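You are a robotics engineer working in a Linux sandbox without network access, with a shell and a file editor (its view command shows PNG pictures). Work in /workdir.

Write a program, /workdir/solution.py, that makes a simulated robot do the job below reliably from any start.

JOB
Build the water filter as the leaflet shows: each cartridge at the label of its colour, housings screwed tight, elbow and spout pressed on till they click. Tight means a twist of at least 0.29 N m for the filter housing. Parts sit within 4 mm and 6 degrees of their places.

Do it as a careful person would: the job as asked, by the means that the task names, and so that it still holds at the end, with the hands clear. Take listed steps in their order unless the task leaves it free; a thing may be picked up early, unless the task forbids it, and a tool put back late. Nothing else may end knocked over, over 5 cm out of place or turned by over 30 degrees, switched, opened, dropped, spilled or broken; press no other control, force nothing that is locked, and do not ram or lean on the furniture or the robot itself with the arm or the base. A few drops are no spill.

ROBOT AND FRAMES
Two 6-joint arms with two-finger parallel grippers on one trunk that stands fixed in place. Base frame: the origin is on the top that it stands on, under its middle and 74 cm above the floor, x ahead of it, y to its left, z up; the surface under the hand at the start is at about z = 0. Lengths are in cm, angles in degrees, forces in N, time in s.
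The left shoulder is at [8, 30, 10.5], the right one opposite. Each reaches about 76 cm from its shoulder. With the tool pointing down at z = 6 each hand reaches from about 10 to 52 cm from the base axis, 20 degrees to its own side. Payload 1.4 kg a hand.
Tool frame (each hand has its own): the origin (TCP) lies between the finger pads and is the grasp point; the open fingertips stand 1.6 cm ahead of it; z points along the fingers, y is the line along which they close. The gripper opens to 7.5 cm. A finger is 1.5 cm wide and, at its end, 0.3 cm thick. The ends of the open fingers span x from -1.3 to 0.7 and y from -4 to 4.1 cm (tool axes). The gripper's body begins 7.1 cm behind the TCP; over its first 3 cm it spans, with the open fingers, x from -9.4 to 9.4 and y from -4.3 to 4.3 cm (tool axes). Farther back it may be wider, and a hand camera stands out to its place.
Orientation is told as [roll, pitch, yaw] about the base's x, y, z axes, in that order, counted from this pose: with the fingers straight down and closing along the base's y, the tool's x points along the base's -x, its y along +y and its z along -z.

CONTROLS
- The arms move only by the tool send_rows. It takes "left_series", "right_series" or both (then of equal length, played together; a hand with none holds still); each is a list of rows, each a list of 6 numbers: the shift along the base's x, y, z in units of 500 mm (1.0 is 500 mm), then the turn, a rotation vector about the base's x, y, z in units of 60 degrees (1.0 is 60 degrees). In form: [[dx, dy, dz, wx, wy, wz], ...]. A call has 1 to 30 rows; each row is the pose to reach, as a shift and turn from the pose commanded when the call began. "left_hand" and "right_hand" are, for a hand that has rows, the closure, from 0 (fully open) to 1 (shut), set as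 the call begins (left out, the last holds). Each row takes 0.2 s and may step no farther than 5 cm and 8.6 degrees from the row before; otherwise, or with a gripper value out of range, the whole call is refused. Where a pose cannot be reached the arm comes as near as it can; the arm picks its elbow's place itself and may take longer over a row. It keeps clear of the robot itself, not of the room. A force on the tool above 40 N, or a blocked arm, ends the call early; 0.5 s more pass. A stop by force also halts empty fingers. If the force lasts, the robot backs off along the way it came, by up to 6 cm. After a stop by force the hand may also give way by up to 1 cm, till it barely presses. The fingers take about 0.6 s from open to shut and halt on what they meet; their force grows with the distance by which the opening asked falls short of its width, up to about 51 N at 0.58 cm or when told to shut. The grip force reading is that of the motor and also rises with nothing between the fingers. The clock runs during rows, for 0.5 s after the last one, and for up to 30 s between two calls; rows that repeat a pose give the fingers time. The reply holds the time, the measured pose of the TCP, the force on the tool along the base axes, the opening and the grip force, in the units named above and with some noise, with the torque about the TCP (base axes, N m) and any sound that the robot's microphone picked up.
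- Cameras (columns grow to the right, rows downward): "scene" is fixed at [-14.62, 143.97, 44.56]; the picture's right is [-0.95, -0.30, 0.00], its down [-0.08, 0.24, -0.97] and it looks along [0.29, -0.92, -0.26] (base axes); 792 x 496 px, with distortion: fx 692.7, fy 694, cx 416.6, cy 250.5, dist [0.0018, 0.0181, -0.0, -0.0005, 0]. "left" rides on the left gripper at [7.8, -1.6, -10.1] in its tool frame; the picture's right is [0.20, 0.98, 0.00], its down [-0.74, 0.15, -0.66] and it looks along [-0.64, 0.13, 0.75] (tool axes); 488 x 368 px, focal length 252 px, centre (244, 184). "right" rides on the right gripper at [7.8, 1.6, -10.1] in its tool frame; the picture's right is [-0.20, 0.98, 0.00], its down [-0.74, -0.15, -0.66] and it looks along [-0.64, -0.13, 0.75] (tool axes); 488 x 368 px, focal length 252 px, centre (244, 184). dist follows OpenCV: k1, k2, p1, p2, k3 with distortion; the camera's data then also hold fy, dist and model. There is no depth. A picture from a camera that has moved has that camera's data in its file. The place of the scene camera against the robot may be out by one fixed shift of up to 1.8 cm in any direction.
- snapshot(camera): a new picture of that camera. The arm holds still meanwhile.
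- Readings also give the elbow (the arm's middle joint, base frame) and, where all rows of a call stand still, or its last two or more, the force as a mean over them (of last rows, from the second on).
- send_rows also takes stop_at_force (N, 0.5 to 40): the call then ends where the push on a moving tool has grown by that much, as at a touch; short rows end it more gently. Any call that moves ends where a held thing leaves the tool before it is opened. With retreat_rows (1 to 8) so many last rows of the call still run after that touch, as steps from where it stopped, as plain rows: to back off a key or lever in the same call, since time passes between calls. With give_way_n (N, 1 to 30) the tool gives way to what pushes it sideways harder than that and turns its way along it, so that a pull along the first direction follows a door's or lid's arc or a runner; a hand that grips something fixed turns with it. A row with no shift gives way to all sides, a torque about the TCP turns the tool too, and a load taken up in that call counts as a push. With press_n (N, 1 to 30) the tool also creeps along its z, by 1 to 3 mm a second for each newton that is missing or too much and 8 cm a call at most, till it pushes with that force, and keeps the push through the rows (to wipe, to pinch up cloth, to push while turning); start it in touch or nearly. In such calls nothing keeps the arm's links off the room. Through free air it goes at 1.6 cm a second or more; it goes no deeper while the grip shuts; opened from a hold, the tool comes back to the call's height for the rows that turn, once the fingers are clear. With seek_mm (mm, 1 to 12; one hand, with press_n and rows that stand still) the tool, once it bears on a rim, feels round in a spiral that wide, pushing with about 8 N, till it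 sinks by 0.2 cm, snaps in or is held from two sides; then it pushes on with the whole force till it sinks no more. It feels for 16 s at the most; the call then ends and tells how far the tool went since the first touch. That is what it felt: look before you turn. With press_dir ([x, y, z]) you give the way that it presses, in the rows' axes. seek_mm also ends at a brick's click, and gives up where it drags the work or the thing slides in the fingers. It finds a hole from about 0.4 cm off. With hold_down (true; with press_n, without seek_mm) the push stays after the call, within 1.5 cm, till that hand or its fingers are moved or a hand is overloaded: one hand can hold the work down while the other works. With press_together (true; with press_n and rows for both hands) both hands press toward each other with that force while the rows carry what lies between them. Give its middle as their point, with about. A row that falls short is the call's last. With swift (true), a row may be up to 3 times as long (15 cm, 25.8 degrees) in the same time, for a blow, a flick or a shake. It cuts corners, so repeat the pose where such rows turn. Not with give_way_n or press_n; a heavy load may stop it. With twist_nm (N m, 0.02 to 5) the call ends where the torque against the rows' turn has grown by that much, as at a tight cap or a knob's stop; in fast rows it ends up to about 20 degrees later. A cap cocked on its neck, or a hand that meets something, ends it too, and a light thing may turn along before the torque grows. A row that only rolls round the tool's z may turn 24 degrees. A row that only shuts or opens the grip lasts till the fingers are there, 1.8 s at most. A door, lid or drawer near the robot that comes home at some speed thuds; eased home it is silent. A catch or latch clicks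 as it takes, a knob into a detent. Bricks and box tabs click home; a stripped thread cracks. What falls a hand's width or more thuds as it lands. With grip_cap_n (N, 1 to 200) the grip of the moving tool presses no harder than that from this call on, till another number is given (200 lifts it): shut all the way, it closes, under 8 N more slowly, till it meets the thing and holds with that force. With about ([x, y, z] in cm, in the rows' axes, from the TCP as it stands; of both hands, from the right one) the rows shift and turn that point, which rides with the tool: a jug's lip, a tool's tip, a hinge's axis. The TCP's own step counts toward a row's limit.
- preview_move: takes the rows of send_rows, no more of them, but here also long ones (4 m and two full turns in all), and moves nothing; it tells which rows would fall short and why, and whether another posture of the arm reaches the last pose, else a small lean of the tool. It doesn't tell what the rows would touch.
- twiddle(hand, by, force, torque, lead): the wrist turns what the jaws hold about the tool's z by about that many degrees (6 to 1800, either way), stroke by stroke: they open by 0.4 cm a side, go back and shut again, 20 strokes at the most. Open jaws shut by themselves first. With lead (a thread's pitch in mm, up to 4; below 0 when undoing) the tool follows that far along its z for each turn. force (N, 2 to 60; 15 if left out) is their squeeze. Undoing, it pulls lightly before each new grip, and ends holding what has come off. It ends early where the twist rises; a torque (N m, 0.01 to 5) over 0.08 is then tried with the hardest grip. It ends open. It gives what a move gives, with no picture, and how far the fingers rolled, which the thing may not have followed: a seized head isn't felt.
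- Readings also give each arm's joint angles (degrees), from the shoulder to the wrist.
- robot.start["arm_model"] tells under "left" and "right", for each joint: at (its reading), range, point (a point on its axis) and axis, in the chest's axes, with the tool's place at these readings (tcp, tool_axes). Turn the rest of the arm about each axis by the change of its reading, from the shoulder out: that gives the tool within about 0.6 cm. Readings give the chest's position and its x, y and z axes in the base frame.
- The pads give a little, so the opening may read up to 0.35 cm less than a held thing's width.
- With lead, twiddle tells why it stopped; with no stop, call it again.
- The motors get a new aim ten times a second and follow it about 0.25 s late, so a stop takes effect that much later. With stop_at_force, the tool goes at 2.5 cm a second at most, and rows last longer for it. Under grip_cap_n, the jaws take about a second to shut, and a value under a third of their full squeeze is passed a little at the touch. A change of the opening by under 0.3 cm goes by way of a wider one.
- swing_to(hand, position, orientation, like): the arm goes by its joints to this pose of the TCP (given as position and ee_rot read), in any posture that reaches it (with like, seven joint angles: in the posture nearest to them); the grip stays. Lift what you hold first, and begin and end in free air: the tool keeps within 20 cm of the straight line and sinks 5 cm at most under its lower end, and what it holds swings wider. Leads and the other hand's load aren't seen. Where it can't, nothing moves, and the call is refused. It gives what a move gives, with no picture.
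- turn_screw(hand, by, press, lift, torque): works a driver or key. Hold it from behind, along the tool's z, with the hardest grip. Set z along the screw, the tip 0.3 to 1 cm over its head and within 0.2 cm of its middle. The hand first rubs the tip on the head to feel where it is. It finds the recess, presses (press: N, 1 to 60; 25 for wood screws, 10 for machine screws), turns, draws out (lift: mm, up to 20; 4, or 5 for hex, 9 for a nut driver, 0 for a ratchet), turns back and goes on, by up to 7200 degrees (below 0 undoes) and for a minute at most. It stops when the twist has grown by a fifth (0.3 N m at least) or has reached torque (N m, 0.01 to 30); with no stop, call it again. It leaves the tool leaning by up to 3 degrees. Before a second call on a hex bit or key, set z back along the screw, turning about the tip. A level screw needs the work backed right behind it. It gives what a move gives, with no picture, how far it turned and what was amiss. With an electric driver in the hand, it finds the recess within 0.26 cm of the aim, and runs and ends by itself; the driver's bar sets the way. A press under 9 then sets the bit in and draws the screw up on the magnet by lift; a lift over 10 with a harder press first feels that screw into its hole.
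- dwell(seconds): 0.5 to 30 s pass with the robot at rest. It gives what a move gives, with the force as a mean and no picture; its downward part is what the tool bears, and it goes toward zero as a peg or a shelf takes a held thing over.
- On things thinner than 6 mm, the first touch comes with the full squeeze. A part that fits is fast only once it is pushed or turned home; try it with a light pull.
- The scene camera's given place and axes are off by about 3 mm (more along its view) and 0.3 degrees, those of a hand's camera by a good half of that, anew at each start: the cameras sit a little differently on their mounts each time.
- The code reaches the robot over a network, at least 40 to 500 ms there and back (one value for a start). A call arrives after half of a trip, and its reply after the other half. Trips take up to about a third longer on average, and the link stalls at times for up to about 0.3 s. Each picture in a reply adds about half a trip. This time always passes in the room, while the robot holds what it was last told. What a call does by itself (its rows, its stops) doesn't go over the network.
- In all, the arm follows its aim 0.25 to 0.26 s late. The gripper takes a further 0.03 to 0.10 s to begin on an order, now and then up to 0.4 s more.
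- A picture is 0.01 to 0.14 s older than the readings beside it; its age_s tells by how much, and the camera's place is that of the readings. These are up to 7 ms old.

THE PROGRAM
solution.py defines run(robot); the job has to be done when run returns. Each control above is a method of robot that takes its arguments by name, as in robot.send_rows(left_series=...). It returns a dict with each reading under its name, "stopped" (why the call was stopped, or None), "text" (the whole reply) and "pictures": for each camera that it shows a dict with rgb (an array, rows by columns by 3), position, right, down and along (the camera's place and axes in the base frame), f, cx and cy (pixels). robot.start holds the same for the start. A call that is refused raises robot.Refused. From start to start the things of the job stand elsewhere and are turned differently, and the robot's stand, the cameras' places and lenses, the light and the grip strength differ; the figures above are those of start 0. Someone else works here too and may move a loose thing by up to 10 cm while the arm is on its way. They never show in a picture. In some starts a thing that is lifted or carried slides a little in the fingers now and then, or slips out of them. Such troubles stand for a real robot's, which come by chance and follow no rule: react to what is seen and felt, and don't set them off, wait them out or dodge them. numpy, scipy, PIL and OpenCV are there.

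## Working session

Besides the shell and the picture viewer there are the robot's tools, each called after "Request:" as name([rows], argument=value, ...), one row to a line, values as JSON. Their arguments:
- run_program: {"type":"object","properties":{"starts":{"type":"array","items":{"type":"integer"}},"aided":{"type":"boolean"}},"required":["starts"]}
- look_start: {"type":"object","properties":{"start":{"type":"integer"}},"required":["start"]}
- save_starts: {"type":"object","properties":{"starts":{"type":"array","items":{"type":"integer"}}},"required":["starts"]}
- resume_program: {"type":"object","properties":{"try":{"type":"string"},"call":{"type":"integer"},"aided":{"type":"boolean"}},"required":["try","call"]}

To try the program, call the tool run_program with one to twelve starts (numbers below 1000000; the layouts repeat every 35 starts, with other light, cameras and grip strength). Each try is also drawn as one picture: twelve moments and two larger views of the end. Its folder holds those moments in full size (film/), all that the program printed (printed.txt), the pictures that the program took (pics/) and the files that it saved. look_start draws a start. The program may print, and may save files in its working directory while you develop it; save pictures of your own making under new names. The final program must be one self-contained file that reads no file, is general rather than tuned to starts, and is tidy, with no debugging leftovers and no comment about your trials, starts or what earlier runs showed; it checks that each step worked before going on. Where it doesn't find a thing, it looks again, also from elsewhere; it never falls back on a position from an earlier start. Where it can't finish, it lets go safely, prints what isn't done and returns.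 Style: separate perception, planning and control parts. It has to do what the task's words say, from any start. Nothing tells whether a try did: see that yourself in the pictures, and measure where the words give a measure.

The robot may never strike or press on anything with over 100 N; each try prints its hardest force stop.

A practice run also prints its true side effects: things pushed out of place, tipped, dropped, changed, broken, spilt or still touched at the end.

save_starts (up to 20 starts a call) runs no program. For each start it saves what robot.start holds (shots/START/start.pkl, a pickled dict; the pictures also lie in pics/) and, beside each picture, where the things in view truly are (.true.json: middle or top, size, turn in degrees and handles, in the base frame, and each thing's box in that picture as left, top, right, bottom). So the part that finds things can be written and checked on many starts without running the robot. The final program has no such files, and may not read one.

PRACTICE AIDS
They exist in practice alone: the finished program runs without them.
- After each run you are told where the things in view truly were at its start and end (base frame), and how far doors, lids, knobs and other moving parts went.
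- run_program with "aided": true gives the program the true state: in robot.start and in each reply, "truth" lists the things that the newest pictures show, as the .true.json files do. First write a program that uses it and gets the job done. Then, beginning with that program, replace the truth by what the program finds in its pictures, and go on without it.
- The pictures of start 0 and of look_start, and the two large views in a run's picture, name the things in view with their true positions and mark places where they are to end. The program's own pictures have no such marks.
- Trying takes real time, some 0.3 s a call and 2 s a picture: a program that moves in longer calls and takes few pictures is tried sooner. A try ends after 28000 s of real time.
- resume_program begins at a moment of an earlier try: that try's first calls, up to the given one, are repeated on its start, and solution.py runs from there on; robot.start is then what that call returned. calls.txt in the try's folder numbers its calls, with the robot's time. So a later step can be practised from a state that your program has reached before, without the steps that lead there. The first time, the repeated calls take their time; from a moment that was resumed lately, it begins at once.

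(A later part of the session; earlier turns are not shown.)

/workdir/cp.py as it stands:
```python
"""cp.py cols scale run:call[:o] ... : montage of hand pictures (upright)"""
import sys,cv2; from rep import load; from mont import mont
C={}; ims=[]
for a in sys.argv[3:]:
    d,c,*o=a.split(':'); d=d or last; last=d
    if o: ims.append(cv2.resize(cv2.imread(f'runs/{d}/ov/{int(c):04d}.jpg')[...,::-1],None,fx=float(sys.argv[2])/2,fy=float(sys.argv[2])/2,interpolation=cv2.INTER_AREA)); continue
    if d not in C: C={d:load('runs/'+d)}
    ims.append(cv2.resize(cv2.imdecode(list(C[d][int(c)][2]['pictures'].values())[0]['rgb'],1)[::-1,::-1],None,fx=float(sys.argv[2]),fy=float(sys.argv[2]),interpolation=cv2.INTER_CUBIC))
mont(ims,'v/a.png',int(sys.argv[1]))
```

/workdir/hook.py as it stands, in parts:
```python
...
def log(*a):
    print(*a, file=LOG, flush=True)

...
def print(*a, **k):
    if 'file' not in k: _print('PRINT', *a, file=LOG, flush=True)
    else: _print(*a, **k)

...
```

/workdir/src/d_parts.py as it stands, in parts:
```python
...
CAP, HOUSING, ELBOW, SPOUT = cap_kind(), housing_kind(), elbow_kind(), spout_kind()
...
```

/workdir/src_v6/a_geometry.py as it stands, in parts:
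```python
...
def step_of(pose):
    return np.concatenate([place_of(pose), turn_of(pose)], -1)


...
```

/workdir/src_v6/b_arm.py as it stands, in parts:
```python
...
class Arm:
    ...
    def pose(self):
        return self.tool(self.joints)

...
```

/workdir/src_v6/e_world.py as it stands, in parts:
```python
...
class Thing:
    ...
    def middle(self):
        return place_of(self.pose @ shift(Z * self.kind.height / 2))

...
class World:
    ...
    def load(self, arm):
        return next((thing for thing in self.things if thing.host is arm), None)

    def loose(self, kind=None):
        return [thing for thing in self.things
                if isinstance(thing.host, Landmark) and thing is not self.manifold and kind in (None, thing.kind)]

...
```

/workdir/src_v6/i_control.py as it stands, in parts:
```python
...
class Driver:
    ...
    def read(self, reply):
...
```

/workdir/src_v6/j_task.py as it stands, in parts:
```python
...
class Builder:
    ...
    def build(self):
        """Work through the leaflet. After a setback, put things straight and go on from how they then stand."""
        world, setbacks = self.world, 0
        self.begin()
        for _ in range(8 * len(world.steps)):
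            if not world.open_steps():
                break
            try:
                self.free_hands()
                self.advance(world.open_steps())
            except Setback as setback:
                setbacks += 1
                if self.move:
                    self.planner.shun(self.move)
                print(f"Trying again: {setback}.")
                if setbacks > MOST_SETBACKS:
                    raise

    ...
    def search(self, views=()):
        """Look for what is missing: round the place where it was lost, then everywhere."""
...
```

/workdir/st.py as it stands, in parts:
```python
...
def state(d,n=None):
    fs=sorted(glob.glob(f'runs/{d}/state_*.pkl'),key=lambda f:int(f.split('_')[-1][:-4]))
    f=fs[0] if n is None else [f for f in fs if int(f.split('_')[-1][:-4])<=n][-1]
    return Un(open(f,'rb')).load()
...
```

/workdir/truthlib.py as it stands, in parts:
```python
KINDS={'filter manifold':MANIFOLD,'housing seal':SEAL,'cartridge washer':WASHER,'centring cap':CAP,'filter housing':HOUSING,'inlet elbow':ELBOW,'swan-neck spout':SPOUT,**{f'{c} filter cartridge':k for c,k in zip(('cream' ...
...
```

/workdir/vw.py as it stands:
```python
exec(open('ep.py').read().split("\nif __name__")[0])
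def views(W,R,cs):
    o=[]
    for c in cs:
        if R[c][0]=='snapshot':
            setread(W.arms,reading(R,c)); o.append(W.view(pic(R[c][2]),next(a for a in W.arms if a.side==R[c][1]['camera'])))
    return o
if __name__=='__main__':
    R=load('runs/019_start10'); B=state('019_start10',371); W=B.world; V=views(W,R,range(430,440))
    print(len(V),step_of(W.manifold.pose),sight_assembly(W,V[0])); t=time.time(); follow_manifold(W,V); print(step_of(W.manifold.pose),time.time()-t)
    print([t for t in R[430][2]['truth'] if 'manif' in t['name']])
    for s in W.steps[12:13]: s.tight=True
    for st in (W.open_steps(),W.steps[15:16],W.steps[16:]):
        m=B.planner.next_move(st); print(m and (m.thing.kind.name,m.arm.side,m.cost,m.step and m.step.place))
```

Request:
run_program(starts=[3,6,9,12,19,33,2,20], aided=true)

```text
start 3: the program ran to its end; ended at 407 s after 192 calls; force stops 0; side effects: none; picture: runs/022_start3/film.png
truly, at the start (base frame, cm): filter manifold middle [27.6, 11.4, 4.1], turned -89.0 degrees; housing seal middle [25.5, 34.5, 1.7], turned -90.0 degrees; cartridge washer middle [45.0, 18.5, 1.6], turned -90.0 degrees; cream filter cartridge middle [31.7, 44.1, 4.7], turned 122.0 degrees; centring cap middle [11.4, -1.6, 0.9], turned 115.0 degrees; housing seal middle [35.0, 34.5, 1.7], turned -90.0 degrees; cartridge washer middle [45.0, 11.0, 1.6], turned -90.0 degrees; black filter cartridge middle [43.5, 50.4, 4.7], turned 71.0 degrees; centring cap middle [43.5, -26.8, 1.6], turned -179.0 degrees; housing seal middle [44.5, 34.5, 1.7], turned -90.0 degrees; orange filter cartridge middle [13.8, 41.1, 4.0], turned 31.0 degrees; centring cap middle [37.3, -12.4, 1.6], turned 162.0 degrees; filter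 housing middle [22.6, -23.5, 6.4], turned -32.0 degrees; filter housing middle [36.6, -23.0, 6.4], turned -80.0 degrees; filter housing middle [59.1, -15.9, 5.7], turned 26.0 degrees; inlet elbow middle [50.2, 23.8, 2.4], turned -95.0 degrees
truly, at the end (base frame, cm): filter manifold middle [27.4, 11.4, 4.1], turned -88.0 degrees; housing seal middle [25.5, 34.5, 1.7], turned -90.0 degrees; cartridge washer middle [45.0, 18.4, 1.6], turned -91.0 degrees; cream filter cartridge middle [31.7, 44.1, 4.7], turned 122.0 degrees; centring cap middle [11.4, -1.6, 0.9], turned 115.0 degrees; housing seal middle [35.0, 34.5, 1.7], turned -90.0 degrees; cartridge washer middle [45.0, 11.0, 1.6], turned -90.0 degrees; black filter cartridge middle [43.5, 50.4, 4.7], turned 71.0 degrees; centring cap middle [43.5, -26.8, 1.6], turned -179.0 degrees; housing seal middle [44.5, 34.5, 1.7], turned -90.0 degrees; cartridge washer middle [45.0, 3.5, 1.6], turned -90.0 degrees; orange filter cartridge middle [13.8, 41.1, 4.0], turned 31.0 degrees; centring cap middle [37.3, -12.4, 1.6], turned 162.0 degrees; filter housing middle [22.6, -23.5, 6.4], turned -32.0 degrees; filter housing middle [36.6, -23.0, 6.4], turned -80.0 degrees; filter housing middle [59.1, -15.9, 5.7], turned 26.0 degrees

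start 6: the program ran to its end; ended at 396 s after 193 calls; force stops 0; side effects: none; picture: runs/022_start6/film.png
truly, at the start (base frame, cm): filter manifold middle [35.4, 10.3, 4.1], turned -88.0 degrees; housing seal middle [25.5, 34.5, 1.7], turned -90.0 degrees; cartridge washer middle [45.0, 18.5, 1.6], turned -90.0 degrees; cream filter cartridge middle [32.3, 48.3, 4.7], turned -170.0 degrees; centring cap middle [11.7, 13.6, 0.9], turned 0.0 degrees; housing seal middle [35.0, 34.5, 1.7], turned -90.0 degrees; cartridge washer middle [45.0, 11.0, 1.6], turned -90.0 degrees; centring cap middle [23.6, -1.6, 1.6], turned 176.0 degrees; housing seal middle [44.5, 34.5, 1.7], turned -90.0 degrees; cartridge washer middle [45.0, 3.5, 1.6], turned -90.0 degrees; orange filter cartridge middle [23.5, 50.4, 4.7], turned 52.0 degrees; centring cap middle [25.5, -16.6, 1.6], turned -166.0 degrees; filter housing middle [6.8, -12.0, 5.7], turned 137.0 degrees; filter housing middle [34.6, -25.1, 6.4], turned 39.0 degrees; filter housing middle [46.3, -12.2, 6.4], turned 100.0 degrees; inlet elbow middle [47.9, 25.7, 2.4], turned -176.0 degrees
truly, at the end (base frame, cm): filter manifold middle [35.4, 10.3, 4.1], turned -88.0 degrees; housing seal middle [25.5, 34.5, 1.7], turned -90.0 degrees; cartridge washer middle [45.0, 18.5, 1.6], turned -90.0 degrees; cream filter cartridge middle [32.3, 48.3, 4.7], turned -170.0 degrees; housing seal middle [35.0, 34.5, 1.7], turned -90.0 degrees; cartridge washer middle [45.0, 11.0, 1.6], turned -90.0 degrees; black filter cartridge middle [56.5, 46.0, 1.9], turned -91.0 degrees; centring cap middle [23.6, -1.6, 1.6], turned 176.0 degrees; housing seal middle [44.5, 34.5, 1.7], turned -90.0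 degrees; cartridge washer middle [45.0, 3.5, 1.6], turned -90.0 degrees; orange filter cartridge middle [23.5, 50.4, 4.7], turned 52.0 degrees; centring cap middle [25.5, -16.6, 1.6], turned -166.0 degrees; filter housing middle [6.8, -12.0, 5.7], turned 137.0 degrees; filter housing middle [34.6, -25.1, 6.4], turned 39.0 degrees; filter housing middle [46.3, -12.2, 6.4], turned 100.0 degrees; inlet elbow middle [14.0, 9.0, 1.0], turned -103.0 degrees

start 9: the program ran to its end; ended at 424 s after 176 calls; force stops 0; side effects: none; picture: runs/022_start9/film.png
truly, at the start (base frame, cm): filter manifold middle [33.5, 6.0, 4.1], turned -90.0 degrees; cartridge washer middle [45.0, 13.5, 1.6], turned -90.0 degrees; cream filter cartridge middle [31.2, 40.2, 4.7], turned 118.0 degrees; centring cap middle [20.9, 5.9, 1.6], turned 26.0 degrees; housing seal middle [35.0, 29.5, 1.7], turned -90.0 degrees; cartridge washer middle [45.0, 6.0, 1.6], turned -90.0 degrees; black filter cartridge middle [39.3, 40.2, 4.7], turned 36.0 degrees; centring cap middle [39.1, -23.7, 1.6], turned 2.0 degrees; housing seal middle [44.5, 29.5, 1.7], turned -90.0 degrees; cartridge washer middle [45.0, -1.5, 1.6], turned -90.0 degrees; orange filter cartridge middle [34.7, 50.8, 4.0], turned -138.0 degrees; centring cap middle [49.1, -19.7, 1.6], turned 42.0 degrees; filter housing middle [24.4, -26.5, 6.4], turned 78.0 degrees; filter housing middle [38.1, -32.1, 6.4], turned -178.0 degrees; filter housing middle [47.8, -30.6, 6.4], turned 51.0 degrees; inlet elbow middle [49.9, 18.1, 2.4], turned 12.0 degrees
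truly, at the end (base frame, cm): filter manifold middle [33.5, 6.0, 4.1], turned -90.0 degrees; housing seal middle [25.5, 29.5, 1.7], turned -90.0 degrees; cartridge washer middle [45.0, 13.5, 1.6], turned -90.0 degrees; cream filter cartridge middle [31.2, 40.2, 4.7], turned 118.0 degrees; centring cap middle [20.9, 5.9, 1.6], turned 26.0 degrees; housing seal middle [35.0, 29.5, 1.7], turned -90.0 degrees; cartridge washer middle [45.0, 6.0, 1.6], turned -90.0 degrees; black filter cartridge middle [39.3, 40.2, 4.7], turned 36.0 degrees; centring cap middle [39.1, -23.7, 1.6], turned 2.0 degrees; housing seal middle [44.5, 29.5, 1.7], turned -90.0 degrees; cartridge washer middle [45.0, -1.5, 1.6], turned -90.0 degrees; orange filter cartridge middle [34.7, 50.8, 4.0], turned -138.0 degrees; centring cap middle [49.1, -19.7, 1.6], turned 42.0 degrees; filter housing middle [24.4, -26.5, 6.4], turned 78.0 degrees; filter housing middle [38.1, -32.1, 6.4], turned -178.0 degrees; filter housing middle [47.8, -30.6, 6.4], turned 51.0 degrees

start 12: the program ran to its end; ended at 393 s after 216 calls; force stops 0; side effects: none; picture: runs/022_start12/film.png
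truly, at the start (base frame, cm): filter manifold middle [33.5, -14.0, 4.1], turned -90.0 degrees; housing seal middle [25.5, 9.5, 1.7], turned -90.0 degrees; cartridge washer middle [45.0, -6.5, 1.6], turned -90.0 degrees; cream filter cartridge middle [40.9, 26.3, 4.7], turned 86.0 degrees; centring cap middle [24.3, -30.3, 1.6], turned 176.0 degrees; housing seal middle [35.0, 9.5, 1.7], turned -90.0 degrees; cartridge washer middle [45.0, -14.0, 1.6], turned -90.0 degrees; black filter cartridge middle [50.8, 20.4, 4.7], turned -18.0 degrees; centring cap middle [18.2, -12.0, 1.3], turned -82.0 degrees; housing seal middle [44.5, 9.5, 1.7], turned -90.0 degrees; cartridge washer middle [45.0, -21.5, 1.6], turned -90.0 degrees; orange filter cartridge middle [32.8, 24.8, 4.7], turned 56.0 degrees; centring cap middle [10.4, -45.5, 0.9], turned -12.0 degrees; filter housing middle [25.7, -53.5, 6.4], turned 20.0 degrees; filter housing middle [30.3, -43.5, 6.4], turned 175.0 degrees; filter housing middle [48.1, -49.0, 6.4], turned 43.0 degrees
truly, at the end (base frame, cm): filter manifold middle [33.5, -14.0, 4.1], turned -90.0 degrees; housing seal middle [25.5, 9.5, 1.7], turned -90.0 degrees; cartridge washer middle [45.0, -6.5, 1.6], turned -90.0 degrees; centring cap middle [24.3, -30.3, 1.6], turned 176.0 degrees; housing seal middle [35.0, 9.5, 1.7], turned -90.0 degrees; cartridge washer middle [45.0, -14.0, 1.6], turned -90.0 degrees; centring cap middle [18.2, -12.0, 1.3], turned -82.0 degrees; housing seal middle [44.5, 9.5, 1.7], turned -90.0 degrees; cartridge washer middle [45.0, -21.5, 1.6], turned -90.0 degrees; orange filter cartridge middle [32.8, 24.8, 4.7], turned 56.0 degrees; centring cap middle [10.4, -45.5, 0.9], turned -12.0 degrees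; filter housing middle [25.7, -53.5, 6.4], turned 20.0 degrees; filter housing middle [30.3, -43.5, 6.4], turned 175.0 degrees; filter housing middle [48.1, -49.0, 6.4], turned 43.0 degrees; inlet elbow middle [33.5, 0.9, 5.9], turned -90.0 degrees; swan-neck spout middle [31.5, -28.4, 10.6], turned -86.0 degrees

start 19: the program ran to its end; ended at 486 s after 259 calls; force stops 0; side effects: none; picture: runs/022_start19/film.png
truly, at the start (base frame, cm): filter manifold middle [33.5, 11.0, 4.1], turned -90.0 degrees; housing seal middle [25.5, 34.5, 1.7], turned -90.0 degrees; cartridge washer middle [45.0, 18.5, 1.6], turned -90.0 degrees; cream filter cartridge middle [37.3, 41.7, 4.7], turned 70.0 degrees; centring cap middle [10.5, -3.0, 0.9], turned -38.0 degrees; housing seal middle [35.0, 34.5, 1.7], turned -90.0 degrees; cartridge washer middle [45.0, 11.0, 1.6], turned -90.0 degrees; black filter cartridge middle [47.2, 42.7, 4.7], turned -173.0 degrees; centring cap middle [22.4, 2.8, 1.6], turned 144.0 degrees; housing seal middle [44.5, 34.5, 1.7], turned -90.0 degrees; cartridge washer middle [45.0, 3.5, 1.6], turned -90.0 degrees; orange filter cartridge middle [30.9, 49.3, 4.7], turned -172.0 degrees; centring cap middle [42.4, -27.2, 1.6], turned 165.0 degrees; filter housing middle [20.5, -20.2, 6.4], turned 20.0 degrees; filter housing middle [32.5, -25.4, 6.4], turned -145.0 degrees; filter housing middle [47.2, -19.1, 6.4], turned 167.0 degrees
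truly, at the end (base frame, cm): filter manifold middle [33.5, 11.0, 4.1], turned -90.0 degrees; housing seal middle [25.5, 34.5, 1.7], turned -90.0 degrees; cartridge washer middle [45.0, 18.5, 1.6], turned -90.0 degrees; cream filter cartridge middle [37.3, 41.7, 4.7], turned 70.0 degrees; centring cap middle [9.4, -2.5, 0.9], turned -38.0 degrees; housing seal middle [35.0, 34.5, 1.7], turned -90.0 degrees; cartridge washer middle [45.0, 11.0, 1.6], turned -90.0 degrees; black filter cartridge middle [47.2, 42.7, 4.7], turned -173.0 degrees; housing seal middle [44.5, 34.5, 1.7], turned -90.0 degrees; cartridge washer middle [45.0, 3.5, 1.6], turned -90.0 degrees; orange filter cartridge middle [30.9, 49.3, 4.7], turned -172.0 degrees; centring cap middle [42.4, -27.2, 1.6], turned 165.0 degrees; filter housing middle [20.5, -20.2, 6.4], turned 20.0 degrees; filter housing middle [32.5, -25.4, 6.4], turned -145.0 degrees; filter housing middle [47.2, -19.1, 6.4], turned 167.0 degrees; inlet elbow middle [33.5, 25.8, 5.9], turned -89.0 degrees

start 33: the program ran to its end; ended at 541 s after 200 calls; force stops 0; side effects: none; picture: runs/022_start33/film.png
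truly, at the start (base frame, cm): filter manifold middle [33.5, 6.0, 4.1], turned -90.0 degrees; housing seal middle [25.5, 29.5, 1.7], turned -90.0 degrees; cartridge washer middle [45.0, 13.5, 1.6], turned -90.0 degrees; cream filter cartridge middle [42.8, 38.9, 4.7], turned -49.0 degrees; centring cap middle [26.6, -32.1, 1.6], turned -88.0 degrees; housing seal middle [35.0, 29.5, 1.7], turned -90.0 degrees; cartridge washer middle [45.0, 6.0, 1.6], turned -90.0 degrees; black filter cartridge middle [55.5, 33.4, 4.0], turned -80.0 degrees; centring cap middle [12.1, -11.0, 0.9], turned -75.0 degrees; housing seal middle [44.5, 29.5, 1.7], turned -90.0 degrees; cartridge washer middle [45.0, -1.5, 1.6], turned -90.0 degrees; orange filter cartridge middle [36.3, 45.5, 4.7], turned 161.0 degrees; centring cap middle [39.7, -14.8, 1.6], turned 67.0 degrees; filter housing middle [22.9, -12.8, 6.4], turned -30.0 degrees; filter housing middle [36.5, -28.7, 6.4], turned -125.0 degrees; filter housing middle [46.3, -28.8, 6.4], turned -5.0 degrees
truly, at the end (base frame, cm): filter manifold middle [33.5, 6.0, 4.1], turned -90.0 degrees; housing seal middle [25.5, 29.5, 1.7], turned -90.0 degrees; cartridge washer middle [45.0, 13.5, 1.6], turned -90.0 degrees; cream filter cartridge middle [42.8, 38.9, 4.7], turned -49.0 degrees; centring cap middle [26.6, -32.1, 1.6], turned -88.0 degrees; housing seal middle [35.0, 29.5, 1.7], turned -90.0 degrees; cartridge washer middle [45.0, 6.0, 1.6], turned -90.0 degrees; black filter cartridge middle [55.5, 33.4, 4.0], turned -80.0 degrees; centring cap middle [12.1, -11.0, 0.9], turned -75.0 degrees; housing seal middle [44.5, 29.5, 1.7], turned -90.0 degrees; cartridge washer middle [45.0, -1.5, 1.6], turned -90.0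 degrees; orange filter cartridge middle [36.3, 45.5, 4.7], turned 161.0 degrees; filter housing middle [22.9, -12.8, 6.4], turned -30.0 degrees; filter housing middle [36.5, -28.7, 6.4], turned -125.0 degrees; filter housing middle [46.3, -28.8, 6.4], turned -5.0 degrees; inlet elbow middle [33.5, 20.8, 5.9], turned -89.0 degrees

start 2: the program ran to its end; ended at 558 s after 231 calls; force stops 0; side effects: none; picture: runs/022_start2/film.png
truly, at the start (base frame, cm): filter manifold middle [24.5, 15.1, 4.1], turned 117.0 degrees; housing seal middle [25.5, 39.5, 1.7], turned -90.0 degrees; cartridge washer middle [45.0, 23.5, 1.6], turned -90.0 degrees; cream filter cartridge middle [23.4, 62.0, 1.9], turned 0.0 degrees; centring cap middle [25.6, -8.1, 1.6], turned 144.0 degrees; housing seal middle [35.0, 39.5, 1.7], turned -90.0 degrees; cartridge washer middle [45.0, 16.0, 1.6], turned -90.0 degrees; black filter cartridge middle [44.8, 55.9, 4.7], turned -109.0 degrees; centring cap middle [23.4, -21.2, 1.6], turned 128.0 degrees; housing seal middle [44.5, 39.5, 1.7], turned -90.0 degrees; cartridge washer middle [45.0, 8.5, 1.6], turned -90.0 degrees; orange filter cartridge middle [27.8, 51.7, 4.7], turned 73.0 degrees; centring cap middle [42.6, -22.7, 1.6], turned -16.0 degrees; filter housing middle [11.9, -10.7, 5.7], turned -175.0 degrees; filter housing middle [34.2, -10.8, 6.4], turned 14.0 degrees; filter housing middle [44.5, -14.0, 6.4], turned -90.0 degrees
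truly, at the end (base frame, cm): filter manifold middle [24.5, 15.1, 4.1], turned 117.0 degrees; housing seal middle [25.5, 39.5, 1.7], turned -90.0 degrees; cartridge washer middle [45.0, 23.5, 1.6], turned -90.0 degrees; cream filter cartridge middle [23.4, 62.0, 1.9], turned 0.0 degrees; centring cap middle [25.6, -7.4, 3.0], turned 32.0 degrees; housing seal middle [35.0, 39.5, 1.7], turned -90.0 degrees; cartridge washer middle [45.0, 16.0, 1.6], turned -90.0 degrees; black filter cartridge middle [44.8, 55.9, 4.7], turned -109.0 degrees; housing seal middle [44.5, 39.5, 1.7], turned -90.0 degrees; cartridge washer middle [45.0, 8.5, 1.6], turned -90.0 degrees; orange filter cartridge middle [27.8, 51.7, 4.7], turned 73.0 degrees; filter housing middle [34.2, -10.8, 6.4], turned 14.0 degrees; filter housing middle [44.5, -14.0, 6.4], turned -90.0 degrees; inlet elbow middle [31.4, 1.9, 5.9], turned 117.0 degrees

start 20: the program ran to its end; ended at 607 s after 268 calls; force stops 0; side effects: none; picture: runs/022_start20/film.png
truly, at the start (base frame, cm): filter manifold middle [30.9, 17.8, 4.1], turned 89.0 degrees; housing seal middle [25.5, 39.5, 1.7], turned -90.0 degrees; cartridge washer middle [45.0, 23.5, 1.6], turned -90.0 degrees; cream filter cartridge middle [29.1, 63.9, 4.0], turned -113.0 degrees; centring cap middle [20.2, 7.2, 1.6], turned -165.0 degrees; housing seal middle [35.0, 39.5, 1.7], turned -90.0 degrees; cartridge washer middle [45.0, 16.0, 1.6], turned -90.0 degrees; black filter cartridge middle [47.5, 50.1, 4.7], turned -116.0 degrees; centring cap middle [11.2, -2.4, 0.9], turned -136.0 degrees; housing seal middle [44.5, 39.5, 1.7], turned -90.0 degrees; cartridge washer middle [45.0, 8.5, 1.6], turned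 -90.0 degrees; orange filter cartridge middle [20.9, 54.6, 4.7], turned 70.0 degrees; centring cap middle [40.8, -23.5, 1.6], turned 120.0 degrees; filter housing middle [25.2, -19.2, 6.4], turned -77.0 degrees; filter housing middle [43.6, -10.7, 6.4], turned 138.0 degrees; filter housing middle [61.6, -10.4, 5.7], turned -167.0 degrees
truly, at the end (base frame, cm): filter manifold middle [30.9, 17.8, 4.1], turned 89.0 degrees; housing seal middle [25.5, 39.5, 1.7], turned -90.0 degrees; cartridge washer middle [45.0, 23.5, 1.6], turned -90.0 degrees; cream filter cartridge middle [29.1, 63.9, 4.0], turned -113.0 degrees; centring cap middle [31.1, -11.4, 1.6], turned 28.0 degrees; housing seal middle [35.0, 39.5, 1.7], turned -90.0 degrees; cartridge washer middle [45.0, 16.0, 1.6], turned -90.0 degrees; black filter cartridge middle [47.5, 50.1, 4.7], turned -116.0 degrees; centring cap middle [11.2, -2.4, 0.9], turned -136.0 degrees; housing seal middle [44.5, 39.5, 1.7], turned -90.0 degrees; cartridge washer middle [45.0, 8.5, 1.6], turned -90.0 degrees; orange filter cartridge middle [20.9, 54.6, 4.7], turned 70.0 degrees; centring cap middle [40.8, -23.5, 1.6], turned 120.0 degrees; filter housing middle [25.2, -19.2, 6.4], turned -77.0 degrees; filter housing middle [43.6, -10.7, 6.4], turned 138.0 degrees; filter housing middle [61.6, -10.4, 5.7], turned -167.0 degrees
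```

```bash
cd /workdir; for d in runs/022_start*; do echo "== $d"; grep -n "PRINT\|MOVE\|Error" $d/log.txt | sed "s/PRINT //; s/Trying again: //; s/{'name.*'centre': /T/; s/'size.*'tilt'/tilt/; s/, 'foot.*//; s/  */ /g" | cut -c1-130; done
```

```text
== runs/022_start12
40:no flip
41:flip ends None [-0.18 0. 0.98]
44:MOVE elbow left tilt 30 cost 4.3 [48.3 -0.9 2.41] -> [14. 10. 0.] None
69:MOVE elbow left tilt 15 cost 1.6 [13.92 9.66 1.76] -> [33.67 0.35 4.23] IN
86:INJECTED drop elbow.
99:MOVE elbow right tilt 15 cost 1.4 [24.79 3.52 2.43] -> [33.74 0.33 4.19] IN
169:MOVE spout right tilt 10 cost 0.9 [ 47.08 -28.54 7.09] -> [ 33.73 -28.36 4.08] OUT
186:INJECTED drop spout.
199:MOVE spout right tilt -75 cost 7.9 [ 46.08 -23.97 1.72] -> [ 12.41 -66.14 1.28] None
224:MOVE spout right tilt -50 cost 8.3 [ 14.12 -59.99 1.55] -> [ 14. -60. 0.] None
248:MOVE spout right tilt 40 cost 3.0 [ 13.93 -60. 6.16] -> [ 33.71 -28.33 4.15] OUT
309:The filter is built.
== runs/022_start19
41:MOVE cap right tilt 45 cost 6.4 [22.32 2.9 1.61] -> [ 32.78 -14.45 3. ] None
65:CAP now True [-0.88 0.48 0.03] T[32.1, -14.0, 3.0], tilt: 90
66:no flip
67:flip ends 5.902245669753059 [-0.88 0.48 0.03]
70:MOVE elbow left tilt -0 cost 2.0 [50.22 25.64 2.42] -> [33.38 25.33 4.19] IN
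89:INJECTED drop elbow.
102:MOVE elbow left tilt 95 cost 7.3 [47.36 24.35 1.59] -> [16.86 11.45 0.69] None
127:MOVE elbow left tilt 53 cost 10.8 [16.07 9.71 0.94] -> [16. 8. 0.] None
155:MOVE elbow left tilt -0 cost 1.5 [15.88 7.72 1.85] -> [33.45 25.38 4.18] IN
162:the elbow isn't where it was.
175:MOVE elbow left tilt 15 cost 3.3 [13.19 14.64 1.71] -> [33.5 25.41 4.18] IN
215:MOVE spout right tilt 20 cost 1.3 [ 46.71 -11.32 7.07] -> [ 24. -10. 0.7] None
240:MOVE spout left tilt 30 cost 3.0 [ 24.12 -10.13 6.84] -> [33.44 -3.11 4.26] OUT
258:INJECTED drop spout.
272:MOVE spout left tilt -95 cost 8.4 [17.61 -6.39 1.55] -> [13.25 62.21 2.66] None
299:MOVE spout left tilt -50 cost 8.0 [13.69 55.61 2.14] -> [16. 10. 0.] None
324:MOVE spout right tilt 20 cost 2.0 [16.17 9.58 6.77] -> [33.49 -3.2 4.17] OUT
372:The filter is built.
== runs/022_start2
39:MOVE cap right tilt 45 cost 9.8 [25.65 -8.09 1.62] -> [24.45 -8.78 3. ] None
61:CAP now True [-0.53 0.84 0. ] T[25.6, -7.4, 3.0], tilt: 90
62:MOVE cap right tilt 140 cost 12.0 [25.43 -7.18 3.43] -> [24. -8. 2.45] None
66:flip setback the cap isn't where it was
78:MOVE elbow left tilt -0 cost 1.2 [42.98 31.87 2.4 ] -> [36. 28. 0.7] None
103:MOVE elbow left tilt 15 cost 1.8 [35.99 28.03 2.42] -> [31.15 2.32 4.25] IN
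122:INJECTED drop elbow.
135:MOVE elbow left tilt 15 cost 5.4 [34.92 19.09 2.42] -> [31.2 2.33 4.25] IN
189:MOVE spout right tilt 58 cost 5.8 [50.22 1.94 7.07] -> [ 34. -32. 0.] None
214:MOVE spout right tilt 58 cost 9.3 [ 33.55 -32.13 6.43] -> [18.09 27.86 4.17] OUT
231:INJECTED drop spout.
264:no way is found to mount the spout.
286:no way is found to mount the spout.
309:SKIPPED spout
310:no way is found to mount the spout.
312:The filter is built.
== runs/022_start20
40:MOVE cap right tilt 45 cost 7.3 [20.1 7.16 1.73] -> [29.55 -7.22 3. ] None
64:CAP now True [ 0.5 -0.87 -0.01] T[29.9, -7.8, 3.0], tilt: 92
65:MOVE cap left tilt 140 cost 7.0 [30.13 -8.23 3.15] -> [30. -8. 2.45] None
92:CAP now True [ 0.1 0. -0.99] T[29.8, -8.1, 1.6], tilt: 180
93:MOVE cap left tilt -140 cost 9.0 [29.71 -8.01 1.72] -> [29.1 -8. 3. ] None
117:CAP back True [ 1. 0.01 -0.04] T[30.2, -8.7, 3.0], tilt: 90
118:MOVE cap left tilt 132 cost 5.3 [30.16 -8.59 2.89] -> [29.55 -7.22 3. ] None
141:CAP back False [ 0.5 -0.87 -0. ] T[31.1, -11.4, 1.6], tilt: 180
151:flip ends None [-0. -0. 1.]
154:MOVE elbow left tilt -0 cost 1.3 [45.62 30.49 2.42] -> [30.68 3.5 4.19] IN
172:INJECTED drop elbow.
205:SKIPPED elbow
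206:no way is found to mount the elbow.
209:MOVE spout right tilt 40 cost 2.4 [47.33 1.65 7.06] -> [14. 10. 0.] None
233:MOVE spout left tilt 10 cost 1.5 [13.88 9.61 6.51] -> [31.39 32.14 4.2 ] OUT
251:INJECTED drop spout.
264:MOVE spout left tilt 115 cost 9.4 [41.14 29.85 3.33] -> [19.78 65.05 5.04] None
297:MOVE spout left tilt -50 cost 9.2 [13.18 64.62 1.44] -> [13.18 64.62 0. ] None
323:MOVE spout left tilt 40 cost 3.1 [13.21 64.55 6.41] -> [31.34 32.1 4.2 ] OUT
368:The filter is built.
== runs/022_start3
41:no flip
42:flip ends None [0. 0. 1.]
45:MOVE elbow left tilt -0 cost 1.3 [50.11 23.12 2.4 ] -> [27.17 25.58 4.21] IN
64:INJECTED drop elbow.
96:SKIPPED elbow
97:no way is found to mount the elbow.
100:MOVE spout right tilt 10 cost 1.0 [40.1 -5.27 7.06] -> [ 16. -12. 0.] None
125:MOVE spout left tilt 20 cost 2.0 [ 16.03 -12.05 6.45] -> [27.98 -2.95 4.14] OUT
143:INJECTED drop spout.
157:MOVE spout left tilt -56 cost 21.0 [ 9.56 -7.59 1.18] -> [14. 10. 0.] None
185:MOVE spout right tilt 10 cost 1.7 [11.84 9.94 9.23] -> [27.98 -2.95 4.14] OUT
194:the spout has moved.
199:MOVE spout right tilt 30 cost 3.9 [11.83 8.37 8.65] -> [27.98 -2.95 4.14] OUT
206:the spout has moved.
211:MOVE spout left tilt -10 cost 3.7 [12.35 8.78 6.95] -> [27.98 -2.96 4.13] OUT
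263:The filter is built.
== runs/022_start33
41:no flip
42:flip ends None [0. 0. 1.]
45:MOVE elbow left tilt 15 cost 1.7 [47.22 20.24 2.4 ] -> [33.5 20.33 4.23] IN
63:INJECTED drop elbow.
76:MOVE elbow left tilt -0 cost 4.2 [40.57 20.07 2.41] -> [26. 52. 0.] None
100:MOVE elbow left tilt -0 cost 1.6 [26.18 52.08 1.68] -> [33.6 20.33 4.23] IN
145:MOVE spout right tilt 20 cost 1.5 [47.28 -8.57 7.08] -> [33.53 -8.41 4.17] OUT
163:INJECTED drop spout.
195:no way is found to mount the spout.
217:no way is found to mount the spout.
239:no way is found to mount the spout.
262:SKIPPED spout
263:no way is found to mount the spout.
265:The filter is built.
== runs/022_start6
42:MOVE cap left tilt 45 cost 11.9 [11.47 13.46 0.91] -> [14.9 60. 2.3] None
68:CAP now False [-1. -0.01 -0.01] None
77:no flip
78:flip ends None [-0. -0. 1.]
81:MOVE elbow left tilt -0 cost 1.4 [47.21 25.74 2.41] -> [34.7 24.5 4.2] IN
98:INJECTED drop elbow.
111:MOVE elbow left tilt 95 cost 7.0 [47.78 20.95 1.77] -> [12.36 8.4 0.88] None
154:SKIPPED elbow
155:no way is found to mount the elbow.
158:MOVE spout right tilt 30 cost 2.3 [49.28 -3.59 7.09] -> [35.94 -4.13 4.16] OUT
175:INJECTED drop spout.
188:MOVE spout left tilt 30 cost 2.7 [46.42 -2.93 7.07] -> [35.95 -4.14 4.15] OUT
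202:the spout isn't in the fingers.
216:MOVE spout right tilt 30 cost 6.3 [47.26 -2.96 7.04] -> [35.94 -4.17 4.16] OUT
264:The filter is built.
== runs/022_start9
39:no flip
40:flip ends None [-0. -0. 1.]
43:MOVE elbow left tilt 15 cost 1.6 [50.35 18.23 2.41] -> [33.43 20.28 4.19] IN
61:INJECTED drop elbow.
74:MOVE elbow left tilt -0 cost 3.9 [40.68 18.7 2.41] -> [33.45 20.3 4.21] IN
78:the elbow isn't where it was.
110:SKIPPED elbow
111:no way is found to mount the elbow.
114:MOVE spout right tilt -30 cost 3.3 [50.12 -5.25 7.08] -> [16. -6. 0.] None
138:MOVE spout right tilt 10 cost 2.5 [16.28 -6.11 6.59] -> [33.51 -8.32 4.18] OUT
156:INJECTED drop spout.
170:MOVE spout left tilt 60 cost 9.0 [20.88 -7.37 1.64] -> [16. -6. 0.] None
195:MOVE spout left tilt -20 cost 4.1 [16.02 -6.18 6.51] -> [33.51 -8.33 4.17] OUT
242:The filter is built.
```

```bash
cd /workdir && cat > a1.py <<'E'
exec(open('vw.py').read().split("\nif __name__")[0])
for d,l,k in (('022_start3',96,ELBOW),('022_start20',205,ELBOW),('022_start9',110,ELBOW),('022_start6',154,ELBOW),('022_start2',264,SPOUT),('022_start33',195,SPOUT),('022_start6',77,CAP),('022_start20',151,CAP)):
    L=open(f'runs/{d}/log.txt').read().split('\n'); c=int(re.findall(r'#(\d+)','\n'.join(L[:l]))[-1]); R=load('runs/'+d)
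    T={(*t['centre'],t['tilt'],t['yaw']):i for i in range(c-22,c+1) if R[i][0]=='snapshot' for t in R[i][2]['truth'] if KINDS.get(t['name']) is k}
    W=state(d,c).world
    print(d,c,k.name,T,'est',[(t.middle.round(1),t.pose[2,:3].round(1)) for t in W.loose(k)],'man',step_of(W.manifold.pose).round())
E
python a1.py; for d in runs/02[012]_start*; do echo $d $(grep "SITS \(elbow\|spout\)" -B1 $d/log.txt | grep -o "SITS [a-z]* [A-Z]\|[-0-9.]* *\]$\|tyaw [-0-9.]*" | tr -d '\n]' | sed 's/SITS//g' ) $(grep "fit manifold.*tyaw" $d/log.txt | tail -1 | grep -o "tyaw [-0-9.]*"); done | head -0; cat > yw.py <<'E'
import glob,re,sys
for d in sorted(sum((glob.glob(f'runs/{a}_start*') for a in sys.argv[1:]),[])):
    o=[]; my=None; ty={}
    for l in open(d+'/log.txt'):
        m=re.search(r'fit (\w+) .*tyaw ([-\d.]+)',l)
        if m: ty[m[1]]=float(m[2])
        m=re.search(r'MOVE (\w+) \w+ tilt ([-\d]+)',l)
        if m: tilt=m[2]
        m=re.search(r'SITS (elbow|spout) (\w+) \[(.*)\]',l)
        if m: o.append(f"{m[1][0]}{tilt}: est {float(m[3].split()[-1]):.1f} true {(ty[m[1]]-ty['manifold']+180)%360-180:.0f}"+' FALSE'*(m[2]!='True'))
    print(d[5:].replace('start',''),' | '.join(o))
E
python yw.py 020 021 022
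```

```text
022_start3 81 elbow {(42.8, 18.3, 2.0, 96, -160.0): 69} est [(array([42.3, 18.2,  1.9]), array([-0.4,  0.9, -0.1]))] man [ 28.  11.   4.  -0.   0. -88.]
022_start20 161 elbow {} est [(array([34.7, 12.3,  6.2]), array([-0.3,  0.8, -0.5]))] man [31. 18.  4.  0.  0. 89.]
022_start9 88 elbow {} est [(array([40.6, 18.3,  1.6]), array([-0. ,  1. , -0.2]))] man [ 34.   6.   4.  -0.   0. -90.]
022_start6 122 elbow {} est [(array([13.9,  8.3,  1.1]), array([ 0.2, -1. ,  0.1]))] man [ 35.  10.   4.   0.   0. -88.]
022_start2 193 spout {} est [(array([ 31.7, -30.9,   2. ]), array([-1. ,  0.1, -0.1]))] man [ 25.  15.   4.   0.   0. 117.]
022_start33 144 spout {} est [(array([48.8, -8.6,  1.7]), array([ 1. , -0.1, -0.2]))] man [ 34.   6.   4.   0.   0. -90.]
022_start6 67 cap {(11.7, 13.6, 0.9, 0, 0.0): 46, (23.6, -1.6, 1.6, 0, 176.0): 57, (25.5, -16.6, 1.6, 0, -166.0): 57, (11.5, 13.7, 3.4, 0, 0.0): 53, (14.5, 59.7, 5.2, 92, -93.0): 57} est [(array([ 25.5, -16.7,   1.6]), array([-0., -0.,  1.])), (array([23.5, -1.7,  1.6]), array([-0.,  0.,  1.])), (array([11.2, 59.7,  0.9]), array([0., 0., 1.]))] man [ 35.  10.   4.  -0.   0. -88.]
022_start20 120 cap {(30.2, -8.7, 3.0, 90, 90.0): 101, (11.2, -2.4, 0.9, 0, -136.0): 120, (40.8, -23.5, 1.6, 0, 120.0): 120, (30.2, -8.7, 5.3, 90, 90.0): 107, (29.9, -8.5, 5.6, 87, 28.0): 109, (31.1, -11.4, 1.6, 180, 28.0): 120} est [(array([ 41. , -23.5,   1.6]), array([0., 0., 1.])), (array([11.2, -2.4,  0.9]), array([-0.,  0.,  1.])), (array([ 31.3, -11.4,   1.6]), array([-0., -0.,  1.]))] man [31. 18.  4.  0.  0. 89.]Traceback (most recent call last):
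  File "/workdir/yw.py", line 10, in <module>
    if m: o.append(f"{m[1][0]}{tilt}: est {float(m[3].split()[-1]):.1f} true {(ty[m[1]]-ty['manifold']+180)%360-180:.0f}"+' FALSE'*(m[2]!='True'))
                                                                               ~~^^^^^^
KeyError: 'elbow'
```

```bash
cd /workdir && sed -i "s/ty\[m\[1\]\]-ty/ty.get(m[1],float('nan'))-ty/" yw.py; python yw.py 019 020 021 022 | grep est
```

```text
019_1 e-10: est -0.6 true nan | s40: est -1.3 true nan
019_11 e-10: est -0.4 true nan | s40: est -1.2 true nan
019_13 e-10: est 1.7 true nan | s-30: est -0.1 true nan
019_15 e-10: est 1.1 true nan | s20: est -0.2 true nan
019_16 e-10: est 1.0 true 0 | s10: est -0.1 true nan
019_2 e-10: est -1.1 true 0 | s30: est 2.5 true nan
019_20 e40: est -3.8 true nan | s10: est 0.3 true nan
019_21 e-10: est 2.5 true 2 | s30: est 0.3 true nan
019_24 e-10: est -3.8 true nan | s30: est 0.9 true nan
019_5 e40: est -0.6 true nan | s30: est 2.7 true nan
019_7 e40: est 0.6 true nan | s20: est 1.2 true nan
020_37 e-10: est -0.0 true nan | s30: est 2.7 true nan
020_45 e-10: est 1.1 true nan | s30: est 2.5 true nan
020_46 e-10: est 0.8 true 0 | s10: est -0.3 true nan
020_53 e40: est 1.4 true nan | s10: est 1.7 true nan
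020_55 e40: est -1.6 true nan | s10: est 0.3 true nan
020_58 e-10: est 0.2 true nan | s30: est 0.4 true nan
020_61 e40: est 0.8 true nan | s20: est 0.3 true nan
020_62 e-10: est -0.4 true nan | s30: est 0.3 true nan
020_64 e-10: est 0.4 true nan | s20: est 0.2 true nan
020_66 e40: est 0.1 true nan | s40: est -0.5 true nan
020_67 e-20: est -2.7 true nan | s20: est 0.4 true nan
020_69 e-10: est 0.3 true nan | s30: est -0.9 true nan
021_100 e-10: est -0.5 true nan
021_70 e-30: est 0.8 true nan | s20: est -0.2 true 33
021_73 e-10: est -0.5 true 0 | s20: est -0.1 true 0
021_76 s40: est -0.2 true nan
021_78 s30: est 0.7 true nan
021_79 e-10: est -2.2 true nan | s40: est -0.4 true nan
021_82 s40: est -0.4 true nan
021_84 s20: est 1.8 true nan
022_12 e15: est -0.3 true 0 | s40: est 0.5 true nan
022_19 e15: est 0.3 true nan | s20: est -0.8 true nan
022_2 e15: est 0.5 true nan
022_20 s40: est -0.1 true nan
022_3 s-10: est 1.5 true nan
022_33 e-0: est 0.3 true 1Traceback (most recent call last):
  File "/workdir/yw.py", line 10, in <module>
    if m: o.append(f"{m[1][0]}{tilt}: est {float(m[3].split()[-1]):.1f} true {(ty.get(m[1],float('nan'))-ty['manifold']+180)%360-180:.0f}"+' FALSE'*(m[2]!='True'))
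                                                                                                         ~~^^^^^^^^^^^^
KeyError: 'manifold'
```

```bash
cd /workdir && ls runs/022_start12 | grep -v state; T=1 ./ll 022_start12 248 310 | cut -c1-175
```

```text
calls.txt
film
film.png
log.txt
ov
pics
printed.txt
replies.pkl
solution.py
MOVE spout right tilt 40 cost 3.0 [ 13.93 -60. 6.16] -> [ 33.71 -28.33 4.15] OUT
#177 t339 r n22 {right_hand: 0.67} [14.63,-52.18,19.19] F [-0.7,-2.1,1.3] T [0.02,-0.02,0.05] w 2.38 0.0 
#178s fit spout sup 0.70 n 62 moved [ 0.11 0.14 -0.1 ] turn 0.7 tilt 0.4
#179 t342 r n11 [14.42,-57.82,12.0] F [2.0,-1.1,1.8] T [0.02,0.01,-0.06] w 2.38 0.0 
#180s fit spout sup 0.68 n 65 moved [-0.09 -0.53 -0.04] turn 0.5 tilt 0.2
#181 t344 r n4 [14.15,-59.63,10.66] F [1.3,-0.2,2.1] T [0.04,0.01,-0.05] w 2.38 0.1 
#182 t346 r n3 [14.19,-60.16,10.14] F [0.3,1.2,1.0] T [0.08,0.02,-0.03] w 2.38 0.0 
#183 t347 r n3 {grip_cap_n: 200,right_hand: 1.0} [14.21,-60.18,10.09] F [0.3,-0.1,1.9] T [0.08,0.03,-0.01] w 0.69 51.3 
#184 t348 r n2 {right_hand: 1.0} [14.21,-60.18,10.09] F [0.0,-0.4,0.2] T [0.07,0.0,0.02] w 0.69 51.2 
#185 t350 r n5 [14.14,-59.92,12.12] F [0.3,-0.4,-1.9] T [-0.07,0.0,-0.03] w 0.69 51.3 
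#186s fit spout sup 0.53 n 47 moved [-0.2 -0.35 -0.01] turn 4.5 tilt 5.6
#187 t354 r n15 [27.1,-47.66,27.25] F [0.3,-1.1,-0.9] T [-0.02,-0.04,-0.02] w 0.69 51.1 
#188 t358 r n15 [29.02,-28.22,17.69] F [1.7,-0.3,1.5] T [-0.02,0.06,-0.01] w 0.69 50.6 
#189s fit spout sup 0.60 n 52 moved [-0.06 -0.02 0.02] turn 2.7 tilt 18.5
 fit manifold sup 0.70 n 91 moved [0.05 0.15 0.16] turn 0.5 tilt 0.0 err [0.31 0.13 0.14] ttilt 0 [0.7,7.5]
#190 t360 r n8 [31.58,-28.17,17.44] F [1.4,-0.3,1.5] T [-0.03,0.09,0.01] w 0.69 51.2 
#191s fit spout sup 0.56 n 47 moved [ 0.18 -0.02 0. ] turn 1.5 tilt 2.3
 fit manifold sup 0.98 n 4 moved [ 0.28 -0. 0.09] turn 0.2 tilt 0.4 err [ 0.55 -0. 0.08] ttilt 0 [0.7,7.5]
#192 t362 r n4 [31.24,-28.12,16.35] F [1.5,-0.7,1.4] T [0.01,0.05,0.01] w 0.69 51.1 
#193 t364 r n2 [31.32,-28.18,16.41] F [2.1,1.2,0.5] T [-0.02,0.07,-0.01] w 0.69 50.7 
#194 t365 r n2 [31.34,-28.19,16.37] F [-0.9,0.6,-4.6] T [0.02,0.01,-0.07] w 0.69 50.7 
#195 t366 r n2 [31.45,-28.09,16.49] F [-1.2,-1.5,-3.7] T [0.0,0.0,-0.02] w 0.69 51.2 
#196s fit spout sup 0.64 n 55 moved [ 0.36 -0.06 -0.19] turn 6.6 tilt 6.4
 fit manifold sup 0.86 n 8 moved [0.27 0.17 0.1 ] turn 0.4 tilt 0.2 err [0.54 0.17 0.08] ttilt 0 [0.7,7.5]
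#197 t368 r n5 [32.26,-28.25,16.37] F [-1.9,0.6,-3.3] T [-0.02,-0.06,-0.02] w 0.69 51.4 
#198s fit spout sup 0.67 n 56 moved [-0.11 0.01 -0. ] turn 0.3 tilt 0.2
 fit manifold sup 0.85 n 17 moved [0.24 0.08 0.06] turn 0.2 tilt 0.2 err [0.51 0.07 0.05] ttilt 0 [0.7,7.5]
 rel before [-0.04 -0.1 1.83] [0. 0.]
#199 t370 r n2 S15 [32.37,-28.29,15.85] F [0.6,-0.3,1.5] T [0.02,0.06,-0.02] w 0.69 51.6 
#200 t371 r n3 S15 [32.51,-28.31,15.57] F [1.1,1.3,2.6] T [-0.03,0.1,-0.04] w 0.69 50.8 
#201 t372 r n3 S15 [32.51,-28.27,15.53] F [1.0,0.3,4.9] T [0.01,0.15,0.01] w 0.69 51.1 
#202 t374 r n4 S15 [32.64,-28.29,15.51] F [-3.0,-0.3,5.0] T [-0.03,0.26,0.02] w 0.69 51.1 
#203 t375 r n4 [32.61,-28.37,16.62] F [-1.7,0.5,-2.9] T [0.02,-0.02,0.0] w 0.69 51.1 
#204s fit spout sup 0.68 n 58 moved [ 0.05 -0. 0. ] turn 0.1 tilt 2.2
 SLIDE spout False [-0.03 -0.04 1.05]
 rel before [0.04 0.64 2.16] [0.06 0.57]
#205 t377 r n3 [32.86,-28.39,16.47] F [-1.5,0.1,-3.0] T [0.0,-0.09,-0.02] w 0.69 51.0 
#206 t378 r n3 S15 [32.95,-28.36,15.86] F [-0.4,1.1,0.3] T [0.01,0.04,-0.02] w 0.69 51.4 
#207 t380 r n3 S15 [33.02,-28.35,15.57] F [0.7,0.4,2.4] T [-0.05,0.11,-0.01] w 0.69 51.0 
#208 t381 r n3 S15 [32.95,-28.31,15.54] F [-1.5,-0.5,1.7] T [0.01,0.19,0.04] w 0.69 51.0 
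#209 t382 r n4 S15 [33.16,-28.46,14.51] F [1.0,0.1,1.5] T [0.03,-0.01,-0.03] w 0.69 50.6 
#210 t384 r n3 S25 [33.21,-28.42,14.07] F [1.2,-0.5,2.6] T [-0.1,0.15,0.03] w 0.69 50.9 
#211 t385 r n3 S25 [33.57,-28.32,13.95] F [0.9,0.5,2.8] T [-0.22,0.23,-0.06] w 0.7 51.2 heard: snap
#212 t386 r n2 [33.61,-28.35,13.98] F [-1.4,-0.1,-1.9] T [-0.2,0.05,-0.08] w 0.7 50.9 
 SLIDE spout True [ 0.07 1.78 -0.45]
#213 t388 r n3 {right_hand: 0.67} [33.62,-28.33,14.0] F [1.3,-0.1,-0.9] T [-0.02,0.05,0.02] w 2.42 0.0 
#214 t389 r n5 [31.47,-28.42,16.83] F [0.2,0.1,-2.4] T [-0.04,-0.05,0.01] w 2.42 0.1 
#215s fit manifold sup 0.91 n 14 moved [0.14 0.06 0.11] turn 0.4 tilt 0.3 err [0.41 0.06 0.1 ] ttilt 0 [0.7,7.5]
 fit spout sup 0.67 n 60 moved [ 0.07 -0.06 -0.04] turn 1.5 tilt 0.1
 fit spout sup 0.71 n 63 moved [ 0.1 -0.03 -0.03] turn 1.7 tilt 1.6
 SITS spout True [ 0.03 0.1 -0.03 1.61 -0.16 0.54]
#216 t393 r n14 [28.7,-30.03,56.66] F [1.4,-0.6,-2.7] T [0.0,-0.02,0.03] w 2.42 0.0 
PRINT The filter is built.
END cpu 34
```

```bash
cd /workdir && python cp.py 2 1.6 022_start12:180:o :186:o :198:o :215:o
```

```text
(no output)
```

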